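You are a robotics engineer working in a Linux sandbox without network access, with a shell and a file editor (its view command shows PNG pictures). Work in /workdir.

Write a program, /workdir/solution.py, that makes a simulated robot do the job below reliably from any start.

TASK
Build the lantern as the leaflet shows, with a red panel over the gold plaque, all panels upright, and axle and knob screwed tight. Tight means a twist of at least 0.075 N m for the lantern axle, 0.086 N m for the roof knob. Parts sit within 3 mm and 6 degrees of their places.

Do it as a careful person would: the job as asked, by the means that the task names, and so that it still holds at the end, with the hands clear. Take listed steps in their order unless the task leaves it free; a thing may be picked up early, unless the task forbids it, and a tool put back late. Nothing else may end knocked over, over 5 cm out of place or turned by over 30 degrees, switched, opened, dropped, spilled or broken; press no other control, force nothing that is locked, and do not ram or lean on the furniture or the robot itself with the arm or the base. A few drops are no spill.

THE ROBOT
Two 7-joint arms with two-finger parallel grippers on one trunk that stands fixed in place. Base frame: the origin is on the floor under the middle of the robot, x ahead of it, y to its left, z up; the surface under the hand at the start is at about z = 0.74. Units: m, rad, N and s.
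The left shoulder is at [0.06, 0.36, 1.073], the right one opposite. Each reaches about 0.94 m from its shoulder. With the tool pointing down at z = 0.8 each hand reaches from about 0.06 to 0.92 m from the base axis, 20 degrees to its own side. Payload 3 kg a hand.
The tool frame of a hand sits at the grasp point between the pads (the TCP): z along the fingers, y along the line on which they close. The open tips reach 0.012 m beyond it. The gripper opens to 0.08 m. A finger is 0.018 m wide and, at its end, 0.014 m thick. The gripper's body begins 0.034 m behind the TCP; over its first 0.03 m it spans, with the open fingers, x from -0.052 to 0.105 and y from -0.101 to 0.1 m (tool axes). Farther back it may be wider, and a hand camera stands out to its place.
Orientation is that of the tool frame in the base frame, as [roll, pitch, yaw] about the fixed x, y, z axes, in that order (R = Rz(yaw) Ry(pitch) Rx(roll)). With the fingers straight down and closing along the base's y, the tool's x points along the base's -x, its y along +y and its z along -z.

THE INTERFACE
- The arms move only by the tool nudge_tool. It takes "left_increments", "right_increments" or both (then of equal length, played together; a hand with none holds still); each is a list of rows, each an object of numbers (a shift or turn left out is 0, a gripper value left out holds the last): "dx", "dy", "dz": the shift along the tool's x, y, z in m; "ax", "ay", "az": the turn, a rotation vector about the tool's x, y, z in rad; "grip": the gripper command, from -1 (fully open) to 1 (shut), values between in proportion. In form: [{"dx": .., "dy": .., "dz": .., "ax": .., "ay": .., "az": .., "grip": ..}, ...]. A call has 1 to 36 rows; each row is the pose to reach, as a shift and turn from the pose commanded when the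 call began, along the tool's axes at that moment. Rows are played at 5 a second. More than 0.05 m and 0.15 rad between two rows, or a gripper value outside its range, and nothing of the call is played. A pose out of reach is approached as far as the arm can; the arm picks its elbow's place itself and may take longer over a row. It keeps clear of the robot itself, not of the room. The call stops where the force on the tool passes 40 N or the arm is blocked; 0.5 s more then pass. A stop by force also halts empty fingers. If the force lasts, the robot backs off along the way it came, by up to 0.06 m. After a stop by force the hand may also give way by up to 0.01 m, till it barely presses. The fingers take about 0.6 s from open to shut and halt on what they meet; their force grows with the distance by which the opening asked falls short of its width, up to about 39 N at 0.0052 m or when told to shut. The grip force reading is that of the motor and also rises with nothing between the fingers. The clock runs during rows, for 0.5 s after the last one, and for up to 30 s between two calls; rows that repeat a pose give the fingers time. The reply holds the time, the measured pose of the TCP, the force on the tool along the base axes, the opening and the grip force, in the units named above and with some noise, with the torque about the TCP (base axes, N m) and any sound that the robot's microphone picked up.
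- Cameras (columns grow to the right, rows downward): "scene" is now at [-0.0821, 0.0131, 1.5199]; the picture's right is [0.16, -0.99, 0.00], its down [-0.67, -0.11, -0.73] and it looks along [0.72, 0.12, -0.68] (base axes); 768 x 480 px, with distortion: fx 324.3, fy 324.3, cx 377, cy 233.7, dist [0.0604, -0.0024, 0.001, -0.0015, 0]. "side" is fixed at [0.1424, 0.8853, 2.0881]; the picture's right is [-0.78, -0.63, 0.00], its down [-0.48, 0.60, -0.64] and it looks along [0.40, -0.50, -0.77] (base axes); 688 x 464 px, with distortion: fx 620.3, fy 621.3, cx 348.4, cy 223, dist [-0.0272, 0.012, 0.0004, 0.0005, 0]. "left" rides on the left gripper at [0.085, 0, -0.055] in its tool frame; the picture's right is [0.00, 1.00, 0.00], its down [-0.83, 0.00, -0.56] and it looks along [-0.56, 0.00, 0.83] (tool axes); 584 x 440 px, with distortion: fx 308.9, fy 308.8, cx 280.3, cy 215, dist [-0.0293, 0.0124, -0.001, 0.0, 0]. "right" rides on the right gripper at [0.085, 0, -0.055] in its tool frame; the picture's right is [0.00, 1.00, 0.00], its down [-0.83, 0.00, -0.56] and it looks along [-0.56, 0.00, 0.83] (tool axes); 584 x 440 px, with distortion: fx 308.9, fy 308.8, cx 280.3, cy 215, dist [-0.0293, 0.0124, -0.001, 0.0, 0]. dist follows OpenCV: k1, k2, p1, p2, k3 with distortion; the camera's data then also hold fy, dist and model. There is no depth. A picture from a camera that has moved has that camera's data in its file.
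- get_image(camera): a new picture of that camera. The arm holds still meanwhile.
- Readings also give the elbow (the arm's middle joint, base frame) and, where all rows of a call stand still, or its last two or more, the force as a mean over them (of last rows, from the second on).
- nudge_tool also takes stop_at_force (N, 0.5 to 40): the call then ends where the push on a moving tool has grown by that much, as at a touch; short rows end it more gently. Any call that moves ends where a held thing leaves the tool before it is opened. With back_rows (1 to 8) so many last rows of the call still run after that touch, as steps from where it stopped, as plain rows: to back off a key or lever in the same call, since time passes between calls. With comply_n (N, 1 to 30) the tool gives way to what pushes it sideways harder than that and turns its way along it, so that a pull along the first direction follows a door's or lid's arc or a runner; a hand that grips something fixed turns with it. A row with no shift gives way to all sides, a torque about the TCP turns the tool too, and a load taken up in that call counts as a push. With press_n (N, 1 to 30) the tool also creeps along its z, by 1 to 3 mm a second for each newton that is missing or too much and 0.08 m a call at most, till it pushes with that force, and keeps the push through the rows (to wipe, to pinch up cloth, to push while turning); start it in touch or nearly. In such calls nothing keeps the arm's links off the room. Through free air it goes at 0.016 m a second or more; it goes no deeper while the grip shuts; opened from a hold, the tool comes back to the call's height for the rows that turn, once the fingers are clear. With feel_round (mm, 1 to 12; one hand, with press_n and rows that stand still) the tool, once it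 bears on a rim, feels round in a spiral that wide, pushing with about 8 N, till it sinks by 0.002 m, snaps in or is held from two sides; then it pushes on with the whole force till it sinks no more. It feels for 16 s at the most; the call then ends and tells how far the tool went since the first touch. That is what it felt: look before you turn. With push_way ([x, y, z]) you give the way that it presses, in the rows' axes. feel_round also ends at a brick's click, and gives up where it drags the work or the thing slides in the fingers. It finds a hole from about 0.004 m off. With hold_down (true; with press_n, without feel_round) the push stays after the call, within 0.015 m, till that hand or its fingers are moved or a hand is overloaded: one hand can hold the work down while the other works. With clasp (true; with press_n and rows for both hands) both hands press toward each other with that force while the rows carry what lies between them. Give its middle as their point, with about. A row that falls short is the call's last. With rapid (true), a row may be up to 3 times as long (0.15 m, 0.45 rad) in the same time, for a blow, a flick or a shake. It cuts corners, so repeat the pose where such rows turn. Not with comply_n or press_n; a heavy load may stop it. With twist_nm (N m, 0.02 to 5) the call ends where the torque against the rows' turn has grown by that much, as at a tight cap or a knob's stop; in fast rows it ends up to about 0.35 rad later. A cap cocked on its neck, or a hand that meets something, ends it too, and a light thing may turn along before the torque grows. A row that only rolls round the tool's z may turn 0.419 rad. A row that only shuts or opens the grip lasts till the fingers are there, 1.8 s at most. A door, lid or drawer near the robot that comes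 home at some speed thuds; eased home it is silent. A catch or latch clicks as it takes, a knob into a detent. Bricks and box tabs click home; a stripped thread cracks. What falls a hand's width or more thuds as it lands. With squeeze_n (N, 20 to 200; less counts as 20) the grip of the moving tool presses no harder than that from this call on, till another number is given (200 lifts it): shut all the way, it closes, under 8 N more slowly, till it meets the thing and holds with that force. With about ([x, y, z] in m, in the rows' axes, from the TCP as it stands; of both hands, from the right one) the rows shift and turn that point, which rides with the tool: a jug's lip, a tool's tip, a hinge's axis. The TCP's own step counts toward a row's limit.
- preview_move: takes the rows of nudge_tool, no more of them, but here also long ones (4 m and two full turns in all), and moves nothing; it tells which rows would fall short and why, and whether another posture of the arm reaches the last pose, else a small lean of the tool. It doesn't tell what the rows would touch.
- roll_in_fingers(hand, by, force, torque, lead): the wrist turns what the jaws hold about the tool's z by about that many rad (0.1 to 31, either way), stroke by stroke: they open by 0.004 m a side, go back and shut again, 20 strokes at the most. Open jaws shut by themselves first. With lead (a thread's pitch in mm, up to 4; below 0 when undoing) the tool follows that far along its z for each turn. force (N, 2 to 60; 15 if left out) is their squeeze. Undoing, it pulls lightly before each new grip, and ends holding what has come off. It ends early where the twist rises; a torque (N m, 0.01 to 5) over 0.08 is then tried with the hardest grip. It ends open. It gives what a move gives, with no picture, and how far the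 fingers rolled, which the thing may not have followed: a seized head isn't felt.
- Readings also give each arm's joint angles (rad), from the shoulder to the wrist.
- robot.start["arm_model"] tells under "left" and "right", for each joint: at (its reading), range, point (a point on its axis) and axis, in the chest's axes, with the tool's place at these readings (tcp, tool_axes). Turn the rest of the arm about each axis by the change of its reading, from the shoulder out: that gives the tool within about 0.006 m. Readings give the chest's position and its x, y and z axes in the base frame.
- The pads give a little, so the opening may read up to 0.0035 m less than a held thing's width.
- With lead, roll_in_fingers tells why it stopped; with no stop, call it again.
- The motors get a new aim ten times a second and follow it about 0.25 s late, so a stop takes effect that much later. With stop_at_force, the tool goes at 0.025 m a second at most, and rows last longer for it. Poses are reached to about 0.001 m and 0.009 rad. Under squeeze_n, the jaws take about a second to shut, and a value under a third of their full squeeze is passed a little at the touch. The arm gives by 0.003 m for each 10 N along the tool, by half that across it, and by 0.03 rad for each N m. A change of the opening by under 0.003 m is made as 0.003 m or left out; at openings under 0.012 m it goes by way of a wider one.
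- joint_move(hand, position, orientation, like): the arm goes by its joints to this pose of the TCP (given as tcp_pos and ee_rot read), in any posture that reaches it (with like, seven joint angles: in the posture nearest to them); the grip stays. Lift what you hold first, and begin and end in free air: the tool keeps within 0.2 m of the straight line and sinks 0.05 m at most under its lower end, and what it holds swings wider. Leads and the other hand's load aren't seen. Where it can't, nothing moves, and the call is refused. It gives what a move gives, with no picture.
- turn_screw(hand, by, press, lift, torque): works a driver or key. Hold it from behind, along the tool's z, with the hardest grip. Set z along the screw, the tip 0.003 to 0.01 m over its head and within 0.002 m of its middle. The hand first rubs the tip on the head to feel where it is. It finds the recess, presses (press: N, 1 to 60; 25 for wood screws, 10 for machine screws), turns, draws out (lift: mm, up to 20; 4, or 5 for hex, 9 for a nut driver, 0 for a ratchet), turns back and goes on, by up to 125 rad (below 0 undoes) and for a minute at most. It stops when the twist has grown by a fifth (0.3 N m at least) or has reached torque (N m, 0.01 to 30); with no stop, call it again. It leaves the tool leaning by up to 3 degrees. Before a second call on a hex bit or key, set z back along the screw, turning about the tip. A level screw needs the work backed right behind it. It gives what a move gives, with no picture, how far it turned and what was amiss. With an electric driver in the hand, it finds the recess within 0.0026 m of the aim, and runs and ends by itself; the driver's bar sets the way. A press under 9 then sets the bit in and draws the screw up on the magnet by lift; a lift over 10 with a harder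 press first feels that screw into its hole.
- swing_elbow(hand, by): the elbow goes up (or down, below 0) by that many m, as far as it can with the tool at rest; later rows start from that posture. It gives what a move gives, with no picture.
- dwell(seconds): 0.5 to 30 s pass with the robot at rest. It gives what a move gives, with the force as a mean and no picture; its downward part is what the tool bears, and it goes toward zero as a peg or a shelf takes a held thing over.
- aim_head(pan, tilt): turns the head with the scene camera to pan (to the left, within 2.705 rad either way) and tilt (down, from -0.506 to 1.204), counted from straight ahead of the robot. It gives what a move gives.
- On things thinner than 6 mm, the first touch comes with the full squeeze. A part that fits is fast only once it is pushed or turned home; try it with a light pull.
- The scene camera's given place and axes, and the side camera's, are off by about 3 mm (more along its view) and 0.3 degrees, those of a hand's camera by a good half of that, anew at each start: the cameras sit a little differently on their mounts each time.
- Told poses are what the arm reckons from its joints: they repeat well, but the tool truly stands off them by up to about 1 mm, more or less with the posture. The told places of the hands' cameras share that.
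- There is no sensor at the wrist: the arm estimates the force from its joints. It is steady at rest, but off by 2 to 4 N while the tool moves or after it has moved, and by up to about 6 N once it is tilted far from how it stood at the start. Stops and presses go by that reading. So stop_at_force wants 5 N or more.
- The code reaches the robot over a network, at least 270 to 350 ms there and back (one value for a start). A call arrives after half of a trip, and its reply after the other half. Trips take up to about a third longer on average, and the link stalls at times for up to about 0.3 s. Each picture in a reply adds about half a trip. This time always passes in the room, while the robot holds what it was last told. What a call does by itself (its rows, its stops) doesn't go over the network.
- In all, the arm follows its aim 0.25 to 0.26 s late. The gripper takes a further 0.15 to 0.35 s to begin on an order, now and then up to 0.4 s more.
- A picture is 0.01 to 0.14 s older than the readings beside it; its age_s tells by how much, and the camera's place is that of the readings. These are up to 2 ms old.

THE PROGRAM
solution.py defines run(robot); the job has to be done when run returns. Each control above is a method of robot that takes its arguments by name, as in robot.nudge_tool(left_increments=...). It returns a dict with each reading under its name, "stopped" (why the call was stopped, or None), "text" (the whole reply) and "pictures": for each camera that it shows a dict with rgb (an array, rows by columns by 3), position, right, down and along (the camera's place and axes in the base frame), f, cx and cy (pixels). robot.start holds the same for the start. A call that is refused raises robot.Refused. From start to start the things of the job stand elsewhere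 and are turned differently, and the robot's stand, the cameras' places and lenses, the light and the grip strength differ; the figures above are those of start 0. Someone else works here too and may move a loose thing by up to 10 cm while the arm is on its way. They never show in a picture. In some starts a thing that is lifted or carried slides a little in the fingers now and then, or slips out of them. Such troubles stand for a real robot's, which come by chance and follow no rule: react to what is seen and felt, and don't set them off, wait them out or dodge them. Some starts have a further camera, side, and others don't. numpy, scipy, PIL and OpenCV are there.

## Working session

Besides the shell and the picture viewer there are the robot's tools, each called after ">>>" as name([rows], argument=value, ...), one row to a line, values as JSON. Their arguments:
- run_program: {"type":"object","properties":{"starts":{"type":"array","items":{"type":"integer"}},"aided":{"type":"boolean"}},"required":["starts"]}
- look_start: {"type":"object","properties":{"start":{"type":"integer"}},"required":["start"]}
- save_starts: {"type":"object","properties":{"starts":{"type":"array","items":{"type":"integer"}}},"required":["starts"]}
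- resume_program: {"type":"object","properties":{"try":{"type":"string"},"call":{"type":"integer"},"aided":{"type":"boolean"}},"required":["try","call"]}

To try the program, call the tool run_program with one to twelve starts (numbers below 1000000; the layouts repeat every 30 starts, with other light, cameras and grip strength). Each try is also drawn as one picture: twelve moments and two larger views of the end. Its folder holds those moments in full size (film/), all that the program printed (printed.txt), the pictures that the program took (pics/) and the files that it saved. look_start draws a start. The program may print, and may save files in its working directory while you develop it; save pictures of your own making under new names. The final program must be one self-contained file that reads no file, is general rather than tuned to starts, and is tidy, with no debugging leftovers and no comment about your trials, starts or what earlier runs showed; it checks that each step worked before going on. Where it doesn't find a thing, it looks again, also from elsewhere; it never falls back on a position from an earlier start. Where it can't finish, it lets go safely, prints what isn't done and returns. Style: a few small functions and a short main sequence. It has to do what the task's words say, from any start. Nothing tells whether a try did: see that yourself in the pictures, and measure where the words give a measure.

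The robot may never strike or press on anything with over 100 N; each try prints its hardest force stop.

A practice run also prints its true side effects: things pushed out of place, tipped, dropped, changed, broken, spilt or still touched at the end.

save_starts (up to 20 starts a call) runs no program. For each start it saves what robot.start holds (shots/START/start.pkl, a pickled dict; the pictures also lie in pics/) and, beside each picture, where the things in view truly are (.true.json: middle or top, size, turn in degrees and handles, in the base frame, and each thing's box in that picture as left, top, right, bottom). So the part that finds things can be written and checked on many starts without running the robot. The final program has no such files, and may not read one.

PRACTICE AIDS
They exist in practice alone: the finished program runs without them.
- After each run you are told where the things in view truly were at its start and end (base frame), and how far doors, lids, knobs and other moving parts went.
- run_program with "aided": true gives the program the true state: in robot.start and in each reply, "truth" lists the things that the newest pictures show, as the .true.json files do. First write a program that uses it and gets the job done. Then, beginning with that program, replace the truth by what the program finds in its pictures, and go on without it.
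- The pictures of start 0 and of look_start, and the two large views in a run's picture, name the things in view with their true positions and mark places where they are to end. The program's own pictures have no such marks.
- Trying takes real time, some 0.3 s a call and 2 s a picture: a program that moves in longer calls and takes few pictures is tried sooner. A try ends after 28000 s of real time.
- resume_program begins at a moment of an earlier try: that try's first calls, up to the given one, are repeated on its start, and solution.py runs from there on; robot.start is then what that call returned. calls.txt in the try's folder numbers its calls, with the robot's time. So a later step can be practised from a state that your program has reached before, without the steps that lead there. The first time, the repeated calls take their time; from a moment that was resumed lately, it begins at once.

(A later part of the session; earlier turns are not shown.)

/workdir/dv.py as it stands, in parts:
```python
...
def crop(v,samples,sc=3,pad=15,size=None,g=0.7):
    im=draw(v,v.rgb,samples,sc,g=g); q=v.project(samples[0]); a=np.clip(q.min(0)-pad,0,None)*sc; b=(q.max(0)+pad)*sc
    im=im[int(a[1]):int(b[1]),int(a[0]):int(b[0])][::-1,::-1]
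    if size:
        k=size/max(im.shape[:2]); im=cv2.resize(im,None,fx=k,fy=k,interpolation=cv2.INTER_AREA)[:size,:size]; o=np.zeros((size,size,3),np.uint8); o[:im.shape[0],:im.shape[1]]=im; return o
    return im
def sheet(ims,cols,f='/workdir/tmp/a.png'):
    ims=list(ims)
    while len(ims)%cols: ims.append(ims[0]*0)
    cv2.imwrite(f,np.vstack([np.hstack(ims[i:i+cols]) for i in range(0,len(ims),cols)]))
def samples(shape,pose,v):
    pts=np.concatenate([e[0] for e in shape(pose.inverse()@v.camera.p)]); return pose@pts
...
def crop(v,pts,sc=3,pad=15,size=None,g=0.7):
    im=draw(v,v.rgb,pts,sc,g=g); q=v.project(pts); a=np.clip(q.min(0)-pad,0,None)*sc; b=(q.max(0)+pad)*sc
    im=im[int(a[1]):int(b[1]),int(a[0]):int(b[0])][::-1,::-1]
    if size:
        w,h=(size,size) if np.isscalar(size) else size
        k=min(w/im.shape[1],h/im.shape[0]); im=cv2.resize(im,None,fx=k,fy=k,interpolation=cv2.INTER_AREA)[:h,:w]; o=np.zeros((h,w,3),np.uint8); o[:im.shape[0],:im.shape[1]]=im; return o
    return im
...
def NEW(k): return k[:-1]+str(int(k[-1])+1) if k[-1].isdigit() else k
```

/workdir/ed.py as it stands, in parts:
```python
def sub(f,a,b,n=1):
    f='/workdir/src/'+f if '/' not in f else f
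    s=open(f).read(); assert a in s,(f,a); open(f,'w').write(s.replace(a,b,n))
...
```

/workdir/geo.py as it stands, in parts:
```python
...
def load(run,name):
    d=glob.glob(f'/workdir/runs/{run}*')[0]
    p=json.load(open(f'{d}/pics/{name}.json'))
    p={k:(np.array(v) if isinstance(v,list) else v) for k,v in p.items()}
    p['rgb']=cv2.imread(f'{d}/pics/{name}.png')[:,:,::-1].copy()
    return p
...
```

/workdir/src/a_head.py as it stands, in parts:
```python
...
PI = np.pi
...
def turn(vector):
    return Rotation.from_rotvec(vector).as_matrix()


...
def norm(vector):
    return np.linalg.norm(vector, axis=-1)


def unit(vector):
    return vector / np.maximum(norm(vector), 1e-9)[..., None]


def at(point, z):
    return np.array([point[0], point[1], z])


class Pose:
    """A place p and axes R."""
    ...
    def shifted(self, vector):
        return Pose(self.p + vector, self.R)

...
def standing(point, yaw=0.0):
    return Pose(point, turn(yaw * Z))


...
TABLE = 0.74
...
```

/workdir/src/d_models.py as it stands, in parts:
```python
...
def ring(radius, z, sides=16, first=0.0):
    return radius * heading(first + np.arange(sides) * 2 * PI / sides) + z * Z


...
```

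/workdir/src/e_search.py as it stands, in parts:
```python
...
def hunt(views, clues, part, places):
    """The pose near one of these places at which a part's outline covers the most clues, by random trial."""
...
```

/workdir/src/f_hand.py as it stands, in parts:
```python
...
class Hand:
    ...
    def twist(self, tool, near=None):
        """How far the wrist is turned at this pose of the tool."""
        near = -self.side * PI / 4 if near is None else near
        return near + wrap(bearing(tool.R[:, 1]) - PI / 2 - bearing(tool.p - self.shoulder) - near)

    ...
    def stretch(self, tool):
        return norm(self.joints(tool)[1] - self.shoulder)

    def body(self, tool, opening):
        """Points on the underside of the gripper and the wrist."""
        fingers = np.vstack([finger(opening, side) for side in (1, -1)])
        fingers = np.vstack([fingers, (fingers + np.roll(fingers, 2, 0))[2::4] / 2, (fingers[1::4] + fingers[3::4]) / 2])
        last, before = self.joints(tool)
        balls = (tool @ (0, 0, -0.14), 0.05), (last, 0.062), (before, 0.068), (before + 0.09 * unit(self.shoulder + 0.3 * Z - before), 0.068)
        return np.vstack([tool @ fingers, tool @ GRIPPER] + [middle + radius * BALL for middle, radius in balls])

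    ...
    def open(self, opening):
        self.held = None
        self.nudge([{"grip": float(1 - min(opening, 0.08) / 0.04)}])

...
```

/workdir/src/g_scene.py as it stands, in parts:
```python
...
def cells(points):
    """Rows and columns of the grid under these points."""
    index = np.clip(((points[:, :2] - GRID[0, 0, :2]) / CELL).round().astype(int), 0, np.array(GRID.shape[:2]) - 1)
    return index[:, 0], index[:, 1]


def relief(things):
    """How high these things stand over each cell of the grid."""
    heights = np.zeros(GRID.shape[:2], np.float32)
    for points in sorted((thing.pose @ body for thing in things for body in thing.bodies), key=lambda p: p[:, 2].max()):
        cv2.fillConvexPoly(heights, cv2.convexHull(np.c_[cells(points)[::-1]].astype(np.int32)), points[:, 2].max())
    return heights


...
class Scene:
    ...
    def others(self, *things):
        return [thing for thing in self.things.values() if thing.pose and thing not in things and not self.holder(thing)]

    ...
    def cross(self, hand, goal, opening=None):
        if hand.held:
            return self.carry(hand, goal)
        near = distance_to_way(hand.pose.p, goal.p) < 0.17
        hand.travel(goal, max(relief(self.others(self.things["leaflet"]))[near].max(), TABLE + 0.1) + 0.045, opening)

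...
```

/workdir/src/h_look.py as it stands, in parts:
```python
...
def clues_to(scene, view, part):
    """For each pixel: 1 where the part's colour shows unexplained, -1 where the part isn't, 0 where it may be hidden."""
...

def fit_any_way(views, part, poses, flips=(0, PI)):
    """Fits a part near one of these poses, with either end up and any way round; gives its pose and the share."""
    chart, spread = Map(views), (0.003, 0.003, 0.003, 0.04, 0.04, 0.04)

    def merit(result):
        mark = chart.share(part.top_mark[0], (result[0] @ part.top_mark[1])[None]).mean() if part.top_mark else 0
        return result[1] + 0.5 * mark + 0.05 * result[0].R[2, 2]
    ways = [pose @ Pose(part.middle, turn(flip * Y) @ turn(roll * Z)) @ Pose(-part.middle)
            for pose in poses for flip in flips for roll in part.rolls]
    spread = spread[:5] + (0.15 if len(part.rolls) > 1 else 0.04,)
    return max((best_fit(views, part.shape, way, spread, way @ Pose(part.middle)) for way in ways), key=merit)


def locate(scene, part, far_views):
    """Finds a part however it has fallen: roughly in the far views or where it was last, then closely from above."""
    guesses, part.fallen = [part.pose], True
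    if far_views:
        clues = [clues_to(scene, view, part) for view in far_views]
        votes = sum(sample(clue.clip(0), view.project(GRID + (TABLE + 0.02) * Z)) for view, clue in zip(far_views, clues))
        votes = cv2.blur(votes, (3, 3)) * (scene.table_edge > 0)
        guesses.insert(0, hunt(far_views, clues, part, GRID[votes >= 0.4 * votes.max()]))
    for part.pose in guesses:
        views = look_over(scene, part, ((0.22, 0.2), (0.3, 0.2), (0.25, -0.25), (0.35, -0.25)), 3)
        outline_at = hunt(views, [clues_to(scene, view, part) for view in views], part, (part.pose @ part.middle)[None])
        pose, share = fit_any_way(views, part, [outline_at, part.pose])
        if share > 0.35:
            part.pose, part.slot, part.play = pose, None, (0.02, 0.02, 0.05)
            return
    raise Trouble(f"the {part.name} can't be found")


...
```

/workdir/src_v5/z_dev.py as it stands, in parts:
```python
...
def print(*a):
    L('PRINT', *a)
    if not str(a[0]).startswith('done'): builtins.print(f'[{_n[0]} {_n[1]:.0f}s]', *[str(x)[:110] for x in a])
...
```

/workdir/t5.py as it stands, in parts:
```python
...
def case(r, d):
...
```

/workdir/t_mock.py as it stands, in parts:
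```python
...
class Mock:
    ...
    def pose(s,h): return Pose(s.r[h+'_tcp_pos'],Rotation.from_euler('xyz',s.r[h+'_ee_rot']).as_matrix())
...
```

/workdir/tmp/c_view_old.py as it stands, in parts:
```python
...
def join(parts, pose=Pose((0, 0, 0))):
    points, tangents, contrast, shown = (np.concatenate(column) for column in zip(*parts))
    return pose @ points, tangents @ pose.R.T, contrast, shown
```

```bash
cd /workdir && cat src/z_dev.py build.py t_mock.py t5.py ed.py lg.py m.py
```

```text
# dev logging (written to log.txt, never part of the final build)
import sys, time, pickle, traceback, builtins
np.set_printoptions(precision=4, suppress=True, linewidth=200)
_log = open('log.txt', 'w'); _n = [0, 0.0]; _truth = {}
def L(*a): builtins.print(f'[{_n[0]} {_n[1]:.0f}s]', *a, file=_log, flush=True)
def print(*a):
    L('PRINT', *a)
    if not str(a[0]).startswith('done'): builtins.print(f'[{_n[0]} {_n[1]:.0f}s]', *[str(x)[:110] for x in a])
class Spy:
    def __init__(s, r): s.r = r; s.start = r.start; s.Refused = r.Refused
    def __getattr__(s, k):
        def f(**kw):
            _n[0] += 1
            try: rep = getattr(s.r, k)(**kw)
            except s.Refused as e: L(k, 'REFUSED', e); raise
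            _n[1] = rep.get('time', _n[1])
            for t in rep.get('truth', []) or []: _truth[(t['name'], _n[0], tuple(t['centre']))] = t
            if k == 'get_image': L('pic', kw['camera']); return rep
            h = kw.get('hand') or ('left' if 'left_increments' in kw else 'right')
            rows = kw.get(h + '_increments', [])
            o = {a: b for a, b in kw.items() if 'increments' not in a and a not in ('hand', 'push_way')}
            ex = [l[:110] for l in rep['text'].split('\n') if l and not l.startswith(('left_', 'right_', 'time', 'chest', 'head', 'stopped')) and 'joints allow' not in l and 'stops so far' not in l]
            if k[:4] == 'roll': L(list(rep)[-8:], rep.get('fingers rolled'))
            L(k[:5], h[0], len(rows), o or '', rep[h + '_tcp_pos'], 'F', rep[h + '_ft_force'], 'o', rep[h + '_opening'], rep[h + '_finger_force'], (rep['stopped'] or '')[:120], *ex)
            return rep
        return f
def _wrapfit(name):
    f = globals()[name]
    def g(views, shape, pose, *a, **k):
        r = f(views, shape, pose, *a, **k)
        if name == 'best_fit':
            nm = getattr(shape, '__name__', None) or getattr(getattr(shape, 'func', None), '__name__', '')
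            L('  fit', sys._getframe(1).f_code.co_name, nm, r[0].p, 'd', ((r[0].p - pose.p) * 1e3).round(1), (rotvec(r[0].R @ pose.R.T) * 1e3).round(), f'share {r[1]:.2f}')
        else: L('  knob', r[0].p, r[0].R[:, 2].round(2), f'share {r[1]:.2f}')
        return r
    globals()[name] = g
_wrapfit('best_fit'); _wrapfit('fit_knob')
_search = Map.search
def _s(self, probes, yaws, allowed=1):
    r = _search(self, probes, yaws, allowed); L('  search', [k for k, v in LOOKS.items() if v[0] is probes], r[0].p, f'yaw {r[0].yaw:.2f} score {r[1]:.2f}'); return r
Map.search = _s
_plan = Scene.plan
def _p(self, part, places, *a, **k):
    t = time.time(); h, g, p = _plan(self, part, places, *a, **k); room = Room(self.others(part)); w = part.width + .018
    L('  plan', part.name, h.name, 'twists %.2f %.2f' % (h.twist(part.pose @ g), h.twist(p @ g)), 'stretch %.3f %.3f' % (h.stretch(part.pose @ g), h.stretch(p @ g)), 'cost %.1f %.1f' % (room.cost(h, part.pose @ g, w), room.cost(h, p @ g, w)), 'lean %.2f' % np.arccos(-(part.pose @ g).R[2, 2].clip(-1, 1)), p.p, f'{time.time() - t:.1f}s')
    return h, g, p
Scene.plan = _p
_attempt = attempt; _k = [0]
def _pp(P): return P and (P.p, P.R)
def attempt(scene, step):
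    st = dict(k=_k[0], n=_n[0], things={k: (_pp(t.pose), t.slot, _pp(t.seat)) for k, t in scene.things.items()}, err=[h.camera_error for h in scene.hands], plaque=scene.plaque_known,
              edge=None if scene.bare is None else np.packbits(scene.table_edge > 0), bare=None if scene.bare is None else np.packbits(scene.bare))
    pickle.dump(st, open(f'state_{_n[0]:04d}.pkl', 'wb')); _k[0] += 1
    return _attempt(scene, step)
_run = run; RESUME = None
def run(robot):
    global all_steps, Scene
    if RESUME:
        st = pickle.loads(RESUME); _n[0] = st['n']; _k[0] = st['k']; steps = all_steps()[st['k']:]; all_steps = lambda: steps
        class R2:
            start = dict(robot.start, pictures={h: robot.get_image(camera=h)['pictures'][h] for h in ('left', 'right')})
        sc = Scene(R2); spy = Spy(robot); sc.robot = spy; sc.plaque_known = st['plaque']; _n[0] += 2
        for h, e in zip(sc.hands, st['err']): h.camera_error = e; h.robot = spy
        for k, (p, slot, seat) in st['things'].items(): t = sc.things[k]; t.pose = p and Pose(*p); t.slot = slot; t.seat = seat and Pose(*seat)
        un = lambda b: np.unpackbits(b)[:GRID[..., 0].size].reshape(GRID.shape[:2]) > 0
        top = un(st['edge']); sc.table_edge = distance_to(~top) + .01 * top; sc.bare = un(st['bare']); Scene = lambda r: sc
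    try: _run(Spy(robot))
    except Exception: L(traceback.format_exc()); raise
    finally: builtins.print('end at call', _n[0], 'time', _n[1])
import glob,sys
s=''.join(open(f).read() for f in sorted(glob.glob('/workdir/src/[a-y]_*.py')))
if 'dev' in sys.argv: s+='\n\n'+open('/workdir/src/z_dev.py').read()
if len(sys.argv)>3: s+=f"RESUME = {open(glob.glob(f'/workdir/runs/{sys.argv[2]}*/state_{int(sys.argv[3]):04d}.pkl')[0],'rb').read()!r}\n"
open('/workdir/solution.py','w').write(s); compile(s,'s','exec'); print(len(s.split('\n')),'lines')
# kinematic mock: catches python errors and counts rows
src=open('t_plan.py').read().split("def P(")[0]; exec(src)
import inspect
class Mock:
    class Refused(Exception): pass
    def __init__(s,n):
        s.start=pickle.load(open(f'shots/{n}/start.pkl','rb')); s.r=dict(s.start); s.t=0; s.n=0; s.pics=0
        s.mount={h:s.pose(h).inverse()@View(s.start['pictures'][h]).camera for h in('left','right')}
    def pose(s,h): return Pose(s.r[h+'_tcp_pos'],Rotation.from_euler('xyz',s.r[h+'_ee_rot']).as_matrix())
    def get_image(s,camera):
        p=dict(s.start['pictures'][camera]); s.pics+=1
        if camera in s.mount: c=s.pose(camera)@s.mount[camera]; p.update(position=c.p,right=c.R[:,0],down=c.R[:,1],along=c.R[:,2])
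        return dict(s.r,pictures={camera:p})
    def nudge_tool(s,**k):
        h='left' if 'left_increments' in k else 'right'; rows=k[h+'_increments']; P0=last=s.pose(h); assert 1<=len(rows)<=36; s.n+=1
        H=[x for x in SC.hands if x.name==h][0]; w=H.wrist; dist=0
        for r in rows:
            P=P0@Pose([r.get(a,0) for a in('dx','dy','dz')],turn([r.get(a,0) for a in('ax','ay','az')]))
            assert norm(P.p-last.p)<=.05 and norm(rotvec(P.R@last.R.T))<=.15,(norm(P.p-last.p),norm(rotvec(P.R@last.R.T))); dist+=norm(P.p-last.p); last=P; w=H.twist(P,w)
            if abs(w+H.side*PI/4)>2.86: print('  wrist out',h,round(w,2),[f.function for f in inspect.stack()[2:6]])
            if H.stretch(P)>.7194: print('  stretched',h,P.p,[f.function for f in inspect.stack()[2:6]])
            if 'grip' in r: s.r[h+'_opening']=(1-r['grip'])*.04
        s.t+=.9+(dist/.025 if 'stop_at_force' in k else len(rows)/5)
        st=inspect.stack()
        if st[3].function=='take' and st[2].function=='shut': s.r[h+'_opening']=st[3].frame.f_locals['part'].width
        s.r[h+'_tcp_pos']=P.p; s.r[h+'_ee_rot']=Rotation.from_matrix(P.R).as_euler('xyz'); s.r[h+'_joint angles']=[0]*6+[w*H.side]
        s.r['stopped']='changed by' if st[3].function=='slide_base' and 'stop_at_force' in k else None
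        return dict(s.r)
    def roll_in_fingers(s,**k): s.t+=k['by']*4; return dict(s.r,**{'fingers rolled':k['by']})
def best_fit(views,shape,pose,*a,**k):
    fit(views,shape,pose,*a,reaches=(2,)); return pose,.8
def fit_knob(views,knob,middle): return (Pose(at(knob.pose.p,TABLE+.0122),knob.pose.R) if knob.pose.R[2,2]<.7 else standing(at(middle,TABLE))),.8
def survey(scene): pass
_S=Scene
for n in map(int,sys.argv[1:]):
    Scene=_S; SC=setup(n); m=Mock(n); SC.robot=m
    for h in SC.hands: h.robot=m
    Scene=lambda r:SC; _print=print
    import builtins
    def print(*a):
        if a[0]!='done:': builtins.print(*a)
    t=time.time(); run(m); print(n,'calls',m.n,'pics',m.pics,'sim time',round(m.t),'cpu',round(time.time()-t))
from dv import *
def case(r, d):
    run=f'025_start{r}'; log=open(f'runs/{run}/log.txt').read()
    pics=[(int(a),b) for a,b in re.findall(r'\[(\d+) \d+s\] pic (\w+)',log)]
    i=[a for a,b in pics].index(d['call']); far=[VC(run,a) for a,b in pics[i-3:i-1]]
    close=[VC(run,a) for a,b in pics[i+1:i+3]] if d['new'] else []
    hide=lambda v:v.without(*[v.tool@finger(.08,s) for s in (1,-1)])
    sc=Scene.__new__(Scene); sc.things=state(run,d['call']); sc.hands=[]; st=pickle.load(open(f'runs/{run}/state_{d["call"]:04d}.pkl','rb'))
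    top=np.unpackbits(st['edge'])[:GRID[...,0].size].reshape(GRID.shape[:2])>0; sc.table_edge=distance_to(~top)+.01*top
    return sc,[hide(v) for v in far],[hide(v) for v in close]
def one(job):
    global look_over
    r,d=job; kind=d['part'].split()[0]
    sc,far,close=case(r,d); part=sc.things[NEW(d['part'])]; part.pose=None; t=time.time()
    T=d['new'][0]; c0=np.array(T['centre']); part.pose=standing(at(c0,TABLE)); part.fallen=True
    out=hunt(close,[clues_to(sc,v,part) for v in close],part,c0[None]+.01)
    P,share=fit_any_way(close,part,[out]); c=P@part.middle
    flip=fit_any_way(close,part,[P@Pose(2*part.middle,turn(PI*Y))],flips=[0])[1]
    part.pose=P
    sc.hands=[Hand.__new__(Hand) for _ in (0,1)]
    for h,s in zip(sc.hands,(1,-1)): h.side=s; h.shoulder=np.array([.06,.36*s,1.073]); h.held=None; h.name='lr'[s<0]
    try: h,g,_=sc.plan(part,[],part.lying_grips if is_lying(part) else part.grips); pl=f'{h.name} {g.p} w{g.width} lean {np.arccos(-(P@g).R[2,2]):.2f}'
    except Trouble as e: pl='NO GRIP'
    txt=f"{r} {d['call']} {d['part']} share {share:.2f} flip {flip:.2f} tilt {np.degrees(np.arccos(P.R[2,2])):.0f}/{T.get('tilt')} err {((out@part.middle-c0)*1e3).round()} {((c-c0)*1e3).round(1)} {pl} {time.time()-t:.0f}s"
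    ims=[]
    for v in close[:1]:
        pts=samples(part.shape,P,v); im=crop(v,np.vstack([pts,P@ring(.002,0,12)]),pad=25,size=320); ims.append(im)
    return txt,ims
if __name__=='__main__':
    import multiprocessing as mp
    jobs=[(r,d) for r in map(int,sys.argv[2:]) for d in json.load(open(f'runs/025_start{r}/drops.json')) if re.match(sys.argv[1],d['part']) and d['new'] and d['part'].split()[0] in d['new'][0]['name'] and (r,d['call']) not in ((66,19),(69,110),(66,38))]
    res=mp.Pool(4).map(one,jobs)
    for t,_ in res: print(t)
    sheet([i for _,ims in res for i in ims],6)
def sub(f,a,b,n=1):
    f='/workdir/src/'+f if '/' not in f else f
    s=open(f).read(); assert a in s,(f,a); open(f,'w').write(s.replace(a,b,n))
def cut(f,a,b,new):
    f='/workdir/src/'+f if '/' not in f else f
    s=open(f).read(); i=s.index(a); j=s.index(b,i) if b else len(s); open(f,'w').write(s[:i]+new+s[j:])
import sys,glob,re
# lg.py RUN first last [regex]
f=glob.glob(f'/workdir/runs/{sys.argv[1]}*/log.txt')[0]; a,b=int(sys.argv[2]),int(sys.argv[3]); n=0
for l in open(f):
    m=re.match(r'\[(\d+) ',l); n=int(m.group(1)) if m else n
    if a<=n<=b and (len(sys.argv)<5 or re.search(sys.argv[4],l)) and ' pic ' not in l:
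        l=re.sub(r'stopped in row (\d+) \(\w+ hand\): the force on the tool changed by as much.*',r'TOUCH\1',l.rstrip())
        l=re.sub(r' +',' ',l).replace('[ ','[').replace(' ]',']').replace("'",'').replace('stop_at_force','sf').replace('_shape','').replace('fit_standing','st').replace(', ',' ')
        l=re.sub(r'(?<![\d.])0\.(?=\d)','.',l); l=re.sub(r'(?<=\d)\.(?!\d)','',l).replace('-0 ','0 ').replace('-0]','0]')
        print(l[:210])
# m.py cols scale RUN:name[:x0,y0,x1,y1] ... (hand pictures are turned by 180 degrees; the crop is in the turned picture)
from dv import *
cols,W=int(sys.argv[1]),int(sys.argv[2]); H=W*3//4; ims=[]; run=None
for a in sys.argv[3:]:
    p=a.split(':')
    if p[0]: run=glob.glob(f'/workdir/runs/{p[0]}*')[0]
    if p[1][0]=='c': p[1]=picname(run.split('/')[-1],int(p[1][1:]))
    f=sorted(glob.glob(f'{run}/pics/{p[1]}*.png')+glob.glob(f'{run}/{p[1]}*.png')+glob.glob(f'{run}/{p[1]}*.jpg'))[0]; im=cv2.imread(f)
    if '/pics/' in f and('left' in f or 'right' in f): im=im[::-1,::-1]
    if len(p)>2: x0,y0,x1,y1=map(int,p[2].split(',')); im=im[y0:y1,x0:x1]
    k=min(W/im.shape[1],H/im.shape[0]); im=cv2.resize((255*(im/255.)**.8).astype(np.uint8),None,fx=k,fy=k,interpolation=cv2.INTER_CUBIC if k>1 else cv2.INTER_AREA)[:H,:W]
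    o=np.zeros((H,W,3),np.uint8); o[:im.shape[0],:im.shape[1]]=im; cv2.putText(o,f.split('/')[-1][:-4],(5,18),0,0.55,(0,0,255),2); ims.append(o)
while len(ims)%cols: ims.append(ims[0]*0)
cv2.imwrite('/workdir/tmp/a.png',np.vstack([np.hstack(ims[i:i+cols]) for i in range(0,len(ims),cols)]))
```

```bash
cd /workdir; ls runs | tail -40; ls
```

```text
005_start4
006_start4
007_start30
007_start31
007_start32
007_start33
007_start34
007_start35
008_start4
009_start4
010_start4
011_start4
012_start4
013_start4
014_start4
015_start4
016_start4
017_start4
018_start4
019_start4
020_start4
021_start22
022_start4
023_start36
023_start42
023_start48
023_start49
024_start37
024_start43
024_start51
024_start55
025_start60
025_start61
025_start62
025_start63
025_start65
025_start66
025_start68
025_start69
026_start60
build.py
dv.py
e.py
ed.py
exp1.py
exp2.py
explib.py
geo.py
lg.py
m.py
pics
runs
shots
solution.py
src
src_v5
start0
t1.py
t2.py
t3.py
t4.py
t5.py
t_mock.py
t_plan.py
t_search.py
tmp
vw.py
```

```bash
cd /workdir
python - <<'E'
from ed import *
sub('h_look.py','''def fit_any_way(views''','''def at_rest(part, pose):
    """The pose, set square on the table if it is nearly so."""
    up = unit(pose.R[2] * (abs(pose.R[2]) > 0.2))
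    square = Pose(pose @ part.middle, turn(np.cross(pose.R @ up, Z)) @ pose.R) @ Pose(-part.middle)
    height = (square @ part.points)[:, 2].min() - TABLE
    return square.shifted(-height * Z) if height < 0.004 else pose


def fit_any_way(views''')
sub('h_look.py','part.pose, part.slot, part.play = pose, None, (0.02, 0.02, 0.05)','part.pose, part.slot, part.play = at_rest(part, pose), None, (0.01, 0.01, 0.05)')
E
sed -i 's/P,share=fit_any_way(close,part,\[out\]); c=/P,share=fit_any_way(close,part,[out]); P=at_rest(part,P); c=/; s/mp.Pool(4)/mp.Pool(2)/' t5.py; cat dv.py | head -60; time python t5.py 'post|red|yellow' 60 61 62 63 65 66 68 69
```

```text
import pickle,glob,json,re,sys,time
for f in sorted(glob.glob('/workdir/src/[a-y]_*.py')): exec(compile(open(f).read(),f,'exec'))
from geo import load
np.set_printoptions(precision=4,suppress=True,linewidth=160)
def truth(s):
    seen={}
    for f in sorted(glob.glob(f'/workdir/shots/{s%30}/pics/*.true.json')):
        for t in json.load(open(f))['things']: seen[(t['name'],tuple(t['centre']))]=t
    return lambda n:[t for t in seen.values() if n in t['name']]
def draw(v,rgb,samples,sc=2,col=(0,255,0),im=None,g=0.7):
    if im is None: im=cv2.resize((255*(rgb[:,:,::-1]/255.)**g).astype(np.uint8),None,fx=sc,fy=sc,interpolation=cv2.INTER_CUBIC)
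    for q,s in zip(v.project(samples[0]),samples[3]):
        if s: cv2.circle(im,(int((q[0]+.5)*sc*16-8),int((q[1]+.5)*sc*16-8)),16,col,-1,cv2.LINE_AA,4)
    return im
import functools
@functools.cache
def cal(run,hand): return camera_error(load(run,'000_'+hand)) if hand in('left','right') else np.zeros(3)
def V(run,name):
    p=load(run,name); v=View(p,cal(run,name.split('_')[1])); v.rgb=p['rgb']; return v
def crop(v,samples,sc=3,pad=15,size=None,g=0.7):
    im=draw(v,v.rgb,samples,sc,g=g); q=v.project(samples[0]); a=np.clip(q.min(0)-pad,0,None)*sc; b=(q.max(0)+pad)*sc
    im=im[int(a[1]):int(b[1]),int(a[0]):int(b[0])][::-1,::-1]
    if size:
        k=size/max(im.shape[:2]); im=cv2.resize(im,None,fx=k,fy=k,interpolation=cv2.INTER_AREA)[:size,:size]; o=np.zeros((size,size,3),np.uint8); o[:im.shape[0],:im.shape[1]]=im; return o
    return im
def sheet(ims,cols,f='/workdir/tmp/a.png'):
    ims=list(ims)
    while len(ims)%cols: ims.append(ims[0]*0)
    cv2.imwrite(f,np.vstack([np.hstack(ims[i:i+cols]) for i in range(0,len(ims),cols)]))
def samples(shape,pose,v):
    pts=np.concatenate([e[0] for e in shape(pose.inverse()@v.camera.p)]); return pose@pts
def draw(v,rgb,pts,sc=2,col=(0,255,0),im=None,g=0.7):
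    if im is None: im=cv2.resize((255*(rgb[:,:,::-1]/255.)**g).astype(np.uint8),None,fx=sc,fy=sc,interpolation=cv2.INTER_CUBIC)
    for q in v.project(pts): cv2.circle(im,(int((q[0]+.5)*sc*16-8),int((q[1]+.5)*sc*16-8)),18,col,-1,cv2.LINE_AA,4)
    return im
def crop(v,pts,sc=3,pad=15,size=None,g=0.7):
    im=draw(v,v.rgb,pts,sc,g=g); q=v.project(pts); a=np.clip(q.min(0)-pad,0,None)*sc; b=(q.max(0)+pad)*sc
    im=im[int(a[1]):int(b[1]),int(a[0]):int(b[0])][::-1,::-1]
    if size:
        w,h=(size,size) if np.isscalar(size) else size
        k=min(w/im.shape[1],h/im.shape[0]); im=cv2.resize(im,None,fx=k,fy=k,interpolation=cv2.INTER_AREA)[:h,:w]; o=np.zeros((h,w,3),np.uint8); o[:im.shape[0],:im.shape[1]]=im; return o
    return im
def V(run,name):
    p=load(run,name); h=name.split('_')[1]
    has=glob.glob(f'/workdir/runs/{run}*/pics/000_left.png')
    v=View(p,cal(run if has else '010',h)); v.rgb=p['rgb']; v.tool=View(p).camera@MOUNT.inverse(); return v
def tilt(P): return rotvec(P.R)
def gfit(groups,shape,k0,ks,reaches=(5,3,3,2,2,2)):
    """groups: [(views,pose,spread)]; shape(eye,k). joint fit of shape params and poses"""
    k0=np.array(k0,float); ks=np.array(ks,float); n=len(k0); N=n+6*len(groups); x=np.zeros(N)
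    def P(i,x):
        _,pose,sp=groups[i]; y=x[n+6*i:n+6*i+6]*np.array(sp); return Pose(pose.p+y[:3],turn(y[3:])@pose.R)
    for reach in reaches:
        J=[];G=[];W=[]
        for i,(views,_,_) in enumerate(groups):
            now=P(i,x)
            for v in views:
                eye=now.inverse()@v.camera.p
                def S(x): return list(map(np.concatenate,zip(*shape(eye,k0+x[:n]*ks))))
                pts,tg,c=S(x); nr,gap,w,seen=find_edges(v,now@pts,tg@now.R.T,c,reach); q=v.project(now@pts)
60 19 post 4 share 0.77 flip 0.73 tilt 0/0 err [2. 0. 2.] [0.8 0.6 0.5] l [0.    0.    0.127] w0.0235 lean 0.00 5s
60 53 yellow panel 1 share 0.69 flip 0.56 tilt 0/6 err [ 5. -1. -7.] [ 2.1 -1.6 -7.5] r [0.    0.    0.113] w0.005 lean 0.00 2s
60 90 post 1 share 0.74 flip 0.56 tilt 14/14 err [-1.  1. -8.] [-0.5  0.3 -1.2] l [0.    0.    0.127] w0.0235 lean 0.25 6s
61 19 post 3 share 0.66 flip 0.51 tilt 96/90 err [-2. -1. -5.] [-2.1  0.  -9.1] l [0.0082 0.0047 0.015 ] w0.0235 lean 0.23 7s
61 52 yellow panel 0 share 0.92 flip 0.95 tilt 90/90 err [-0. -0.  0.] [-0.2  0.4  0.5] NO GRIP 2s
62 19 post 4 share 0.73 flip 0.66 tilt 0/0 err [1. 1. 1.] [-0.3  0.3  0.5] l [0.    0.    0.127] w0.0235 lean 0.00 6s
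62 53 yellow panel 2 share 0.68 flip 0.67 tilt 5/6 err [ 1.  2. -4.] [ 0.7  1.5 -2. ] r [0.    0.    0.113] w0.005 lean 0.09 2s
62 86 post 0 share 0.69 flip 0.58 tilt 96/104 err [ 1.  2. -8.] [ 1.  -0.4 -7. ] l [ 0.0073 -0.0061  0.07  ] w0.0235 lean 0.50 7s
63 19 post 0 share 0.75 flip 0.66 tilt 90/90 err [0. 2. 0.] [ 0.3 -2.1 -0. ] NO GRIP 7s
63 38 red panel 0 share 0.72 flip 0.78 tilt 90/90 err [-2. -0. -0.] [-1.  -0.4 -0.5] l [-0.026  0.     0.04 ] w0.005 lean 0.00 2s
63 57 yellow panel 1 share 0.89 flip 0.86 tilt 90/90 err [-0. -0.  0.] [-0.5 -0.8 -0.5] NO GRIP 2s
63 90 post 4 share 0.77 flip 0.55 tilt 90/90 err [-1.  3. -0.] [ 0.3 -1.5 -0.3] NO GRIP 6s
65 52 yellow panel 0 share 0.96 flip 0.99 tilt 90/90 err [-1. -1.  1.] [-1.1 -0.   0.5] NO GRIP 2s
65 84 post 4 share 0.85 flip 0.62 tilt 90/90 err [-3. -3.  1.] [-0.6  0.2 -0.2] l [-0.    0.    0.07] w0.0235 lean 0.01 7s
68 19 post 3 share 0.90 flip 0.59 tilt 90/90 err [ 1. -2.  0.] [-0.2 -0.1  0. ] l [ 0.   -0.    0.05] w0.0235 lean 0.00 7s
68 39 red panel 0 share 0.86 flip 0.83 tilt 90/90 err [ 1.  0. -2.] [-0.3  0.  -0.7] NO GRIP 2s
68 59 yellow panel 1 share 0.94 flip 0.96 tilt 90/90 err [-0.  0.  1.] [ 0.3 -0.3  0.5] r [0.     0.0095 0.06  ] w0.075 lean 0.00 2s
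68 89 post 1 share 0.15 flip 0.11 tilt 106/75 err [ 36. -27.  73.] [ 39.8 -24.5  71.5] r [0.   0.   0.07] w0.0235 lean 0.28 7s
69 19 post 3 share 0.87 flip 0.52 tilt 90/97 err [-0. -1. -5.] [-0.7 -0.4 -8. ] l [-0.0013  0.0027  0.03  ] w0.0235 lean 0.04 6s
69 39 red panel 1 share 0.75 flip 0.82 tilt 72/6 err [ 46.  70. -43.] [ 46.2  70.8 -47.5] NO GRIP 2s
69 64 yellow panel 2 share 0.75 flip 0.72 tilt 6/6 err [-0. -1. -5.] [ 0.2 -3.5 -2.7] r [0.    0.    0.113] w0.005 lean 0.11 2s
real	0m50.680s
user	1m31.612s
sys	0m0.779s
```

```bash
cd /workdir && cat > t6.py <<'E'
from t5 import *
cases=[(61,52),(63,19),(63,57),(63,90),(65,52),(68,39),(69,39),(61,19),(62,86),(69,19),(60,53),(68,89)]
def two(job):
    r,c=job; d=[d for d in json.load(open(f'runs/025_start{r}/drops.json')) if d['call']==c][0]
    sc,far,close=case(r,d); part=sc.things[NEW(d['part'])]; T=d['new'][0]; c0=np.array(T['centre']); part.pose=standing(at(c0,TABLE)); part.fallen=True
    out=hunt(close,[clues_to(sc,v,part) for v in close],part,c0[None]+.01)
    P,share=fit_any_way(close,part,[out]); P=at_rest(part,P); part.pose=P
    sc.hands=[Hand.__new__(Hand) for _ in (0,1)]
    for h,s in zip(sc.hands,(1,-1)): h.side=s; h.shoulder=np.array([.06,.36*s,1.073]); h.held=None; h.name='lr'[s<0]
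    why={}
    for g in part.lying_grips:
        tool=P@g
        if tool.R[2,2]>-.5: continue
        for h in sc.hands:
            st,tw=h.stretch(tool),abs(h.twist(tool)+h.side*PI/4)
            if not .3<st<.7165: w='reach'
            elif tw+.7*norm(tool.R[:2,2])>2.7: w='twist'
            else:
                pts=h.body(tool,g.opening); w='ok'
                if (pts[:,2]<TABLE-.001).any(): w='table'
                else:
                    bl=[t.name for t in sc.others(part) if (pts[:,2]<cv2.dilate(relief([t]),np.ones((3,3)))[cells(pts)]).any()]
                    w=','.join(bl[:3]) or 'ok'
            why[h.name+':'+w]=why.get(h.name+':'+w,0)+1
    pickle.dump((P.p,P.R),open(f'tmp/pose_{r}_{c}.pkl','wb'))
    v=close[0]; im=crop(v,np.vstack([samples(part.shape,P,v),P@ring(.002,0,12)]),pad=110,size=400)
    return f'{r} {c} {d["part"]} {(P@part.middle).round(3)} {dict(sorted(why.items(),key=lambda x:-x[1])[:5])}',im
if __name__=='__main__':
    import multiprocessing as mp
    res=mp.Pool(2).map(two,cases)
    for t,_ in res: print(t)
    sheet([i for _,i in res],4)
E
python t6.py
```

```text
61 52 yellow panel 0 [ 0.559 -0.444  0.743] {'l:reach': 12, 'r:twist': 12}
63 19 post 0 [0.665 0.334 0.752] {'r:reach': 384, 'l:table': 159, 'l:twist': 137, 'l:reach': 32, 'l:axle,post 4': 26}
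63 57 yellow panel 1 [ 0.615 -0.315  0.778] {'l:reach': 12, 'r:twist': 12}
63 90 post 4 [0.694 0.33  0.752] {'r:reach': 384, 'l:twist': 318, 'l:reach': 58, 'l:roof,post 4': 6, 'l:table': 2}
65 52 yellow panel 0 [0.544 0.164 0.743] {'l:twist': 12, 'r:table': 9, 'r:drum': 3}
68 39 red panel 0 [ 0.687 -0.03   0.753] {'l:table': 12, 'r:table': 12}
69 39 red panel 1 [ 0.68  -0.25   0.761] {'l:reach': 12, 'r:twist': 12}
61 19 post 3 [ 0.613 -0.066  0.767] {'r:twist': 384, 'l:reach': 112, 'l:base': 94, 'l:base,drum': 88, 'l:table': 74}
62 86 post 0 [0.543 0.091 0.76 ] {'r:twist': 317, 'l:table': 204, 'l:block': 142, 'r:reach': 67, 'l:block,post 4': 29}
69 19 post 3 [0.616 0.003 0.752] {'l:table': 324, 'r:twist': 254, 'r:reach': 82, 'l:knob,axle': 24, 'r:knob': 20}
60 53 yellow panel 1 [ 0.695 -0.254  0.802] {}
68 89 post 1 [ 0.7   -0.032  0.837] {'l:ok': 245, 'r:ok': 207, 'r:reach': 126, 'l:reach': 96, 'l:drum': 43}
```

View /workdir/tmp/a.png

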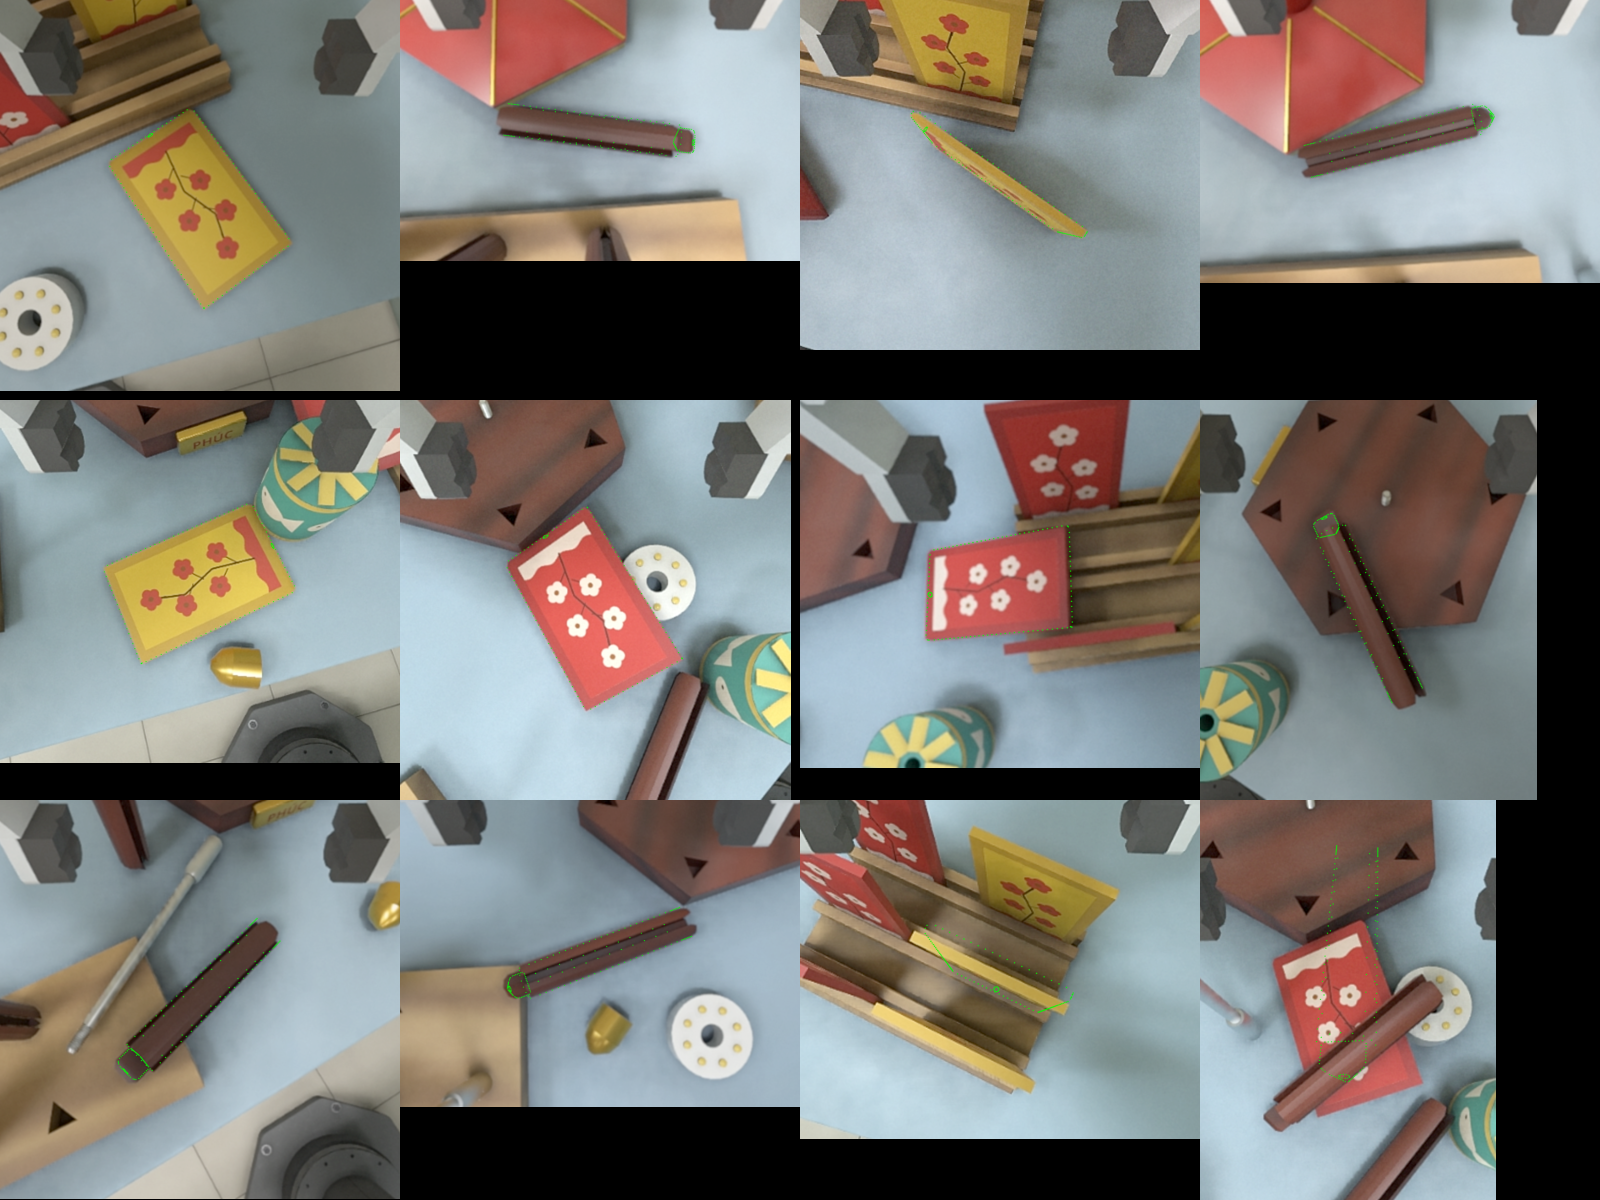

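```bash
cd /workdir && cat exp2.py | head -50; cat runs/026_start60/printed.txt | cut -c1-260 | head -40; python - <<'E'
import pickle
s=pickle.load(open('shots/0/start.pkl','rb')); 
import pprint; pprint.pprint(s['arm_model'],width=200,compact=True)
E
```

```text
def _run(robot):
    scene = Scene(robot)
    for giver, taker in (scene.hands, scene.hands[::-1]):
        for x, y, z, point, tw in ((0.56, 0.0, 1.06, -PI / 2, 2.0), (0.6, -0.12, 1.08, -1.2, -2.0)):
            try:
                s = giver.side
                giver.travel(Pose((0.6, 0.3 * s, 1.1), down(tw - s * PI / 4)), 1.1, 0.024)
                taker.travel(Pose((0.42, -0.5 * s, 1.12), down(0)), 1.1, 0.04)
                G = Pose((x, y * s, z), down(point * s, -PI / 2))
                giver.follow(giver.way_to(G, 8), G)
                rep = robot.dwell(seconds=.5); L(rep[giver.name + '_joint angles'], rep[giver.name + '_elbow'], rotvec(giver.pose.R.T @ G.R))
                for yaw, dz in ((0, 0.055), (-s * PI / 2, 0.055)):
                    T = Pose(G.p + dz * Z, down(yaw + point * s + s * PI / 2))
                    taker.travel(T.shifted(0.06 * Z), 1.1)
                    taker.move(T, stop_at_force=10); L('taker gap', taker.pose.p - T.p)
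                    robot.get_image(camera='scene')
                giver.move(G @ Pose((0, 0, -0.08))); L('giver gap', giver.pose.p - G @ (0, 0, -.08))
                taker.move(taker.pose.shifted((0, -0.08 * s, 0)))
                giver.travel(Pose((0.42, 0.5 * s, 1.12), down(0)), 1.02)
                rep = robot.dwell(seconds=.5); L(rep[giver.name + '_joint angles'], rep[giver.name + '_elbow'])
            except Trouble as e: print('trouble', e)
end at call 57 time 160.2
{'left': {'at': [-0.96447, -0.3564, 0.00192, 2.51799, 0.00157, 0.97948, -0.96342],
          'axis': [[0.0, 0.0, -1.0], [-0.8217, 0.5699, 0.0], [0.1989, 0.2868, -0.9371], [-0.8207, 0.5713, 0.0007], [-0.4742, -0.6818, 0.557], [-0.8212, 0.5706, -0.0006], [-0.0008, -0.0001, 1.0]],
          'point': [[0.06, 0.36, 0.0], [0.06, 0.36, 0.0], [-0.0028, 0.2694, 0.2961], [0.0413, 0.3328, 0.3249], [0.2497, 0.6323, 0.1796], [0.2497, 0.6323, 0.1796], [0.3, 0.7046, 0.0726]],
          'range': [[-2.86234, 2.86234], [-1.72788, 1.72788], [-2.86234, 2.86234], [0.10472, 3.03687], [-2.86234, 2.86234], [-0.57596, 3.12414], [-3.64774, 2.07694]],
          'slides': [False, False, False, False, False, False, False],
          'tcp': [0.3001, 0.7046, -0.0274],
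          'tool_axes': [[-1.0, -0.0001, -0.0008], [-0.0001, 1.0, 0.0001], [0.0008, 0.0001, -1.0]]},
 'right': {'at': [0.28571, 0.244, 0.07627, 1.77448, -0.02025, 1.12399, 0.36861],
           'axis': [[0.0, 0.0, 1.0], [-0.2819, 0.9594, 0.0], [0.2317, 0.0681, 0.9704], [-0.3521, 0.9358, 0.0184], [0.8412, 0.325, -0.4321], [-0.3603, 0.9328, 0.0002], [-0.0002, 0.0001, -1.0]],
           'point': [[0.06, -0.36, 0.0], [0.06, -0.36, 0.0], [0.1332, -0.3385, 0.3066], [0.208, -0.3099, 0.2868], [0.5649, -0.1739, 0.1952], [0.5649, -0.1739, 0.1952], [0.647, -0.1421, 0.0882]],
           'range': [[-2.86234, 2.86234], [-1.72788, 1.72788], [-2.86234, 2.86234], [0.10472, 3.03687], [-2.86234, 2.86234], [-0.57596, 3.12414], [-3.64774, 2.07694]],
           'slides': [False, False, False, False, False, False, False],
           'tcp': [0.647, -0.1421, -0.0118],
           'tool_axes': [[-1.0, 0.0, 0.0002], [0.0, 1.0, 0.0001], [-0.0002, 0.0001, -1.0]]}}
```

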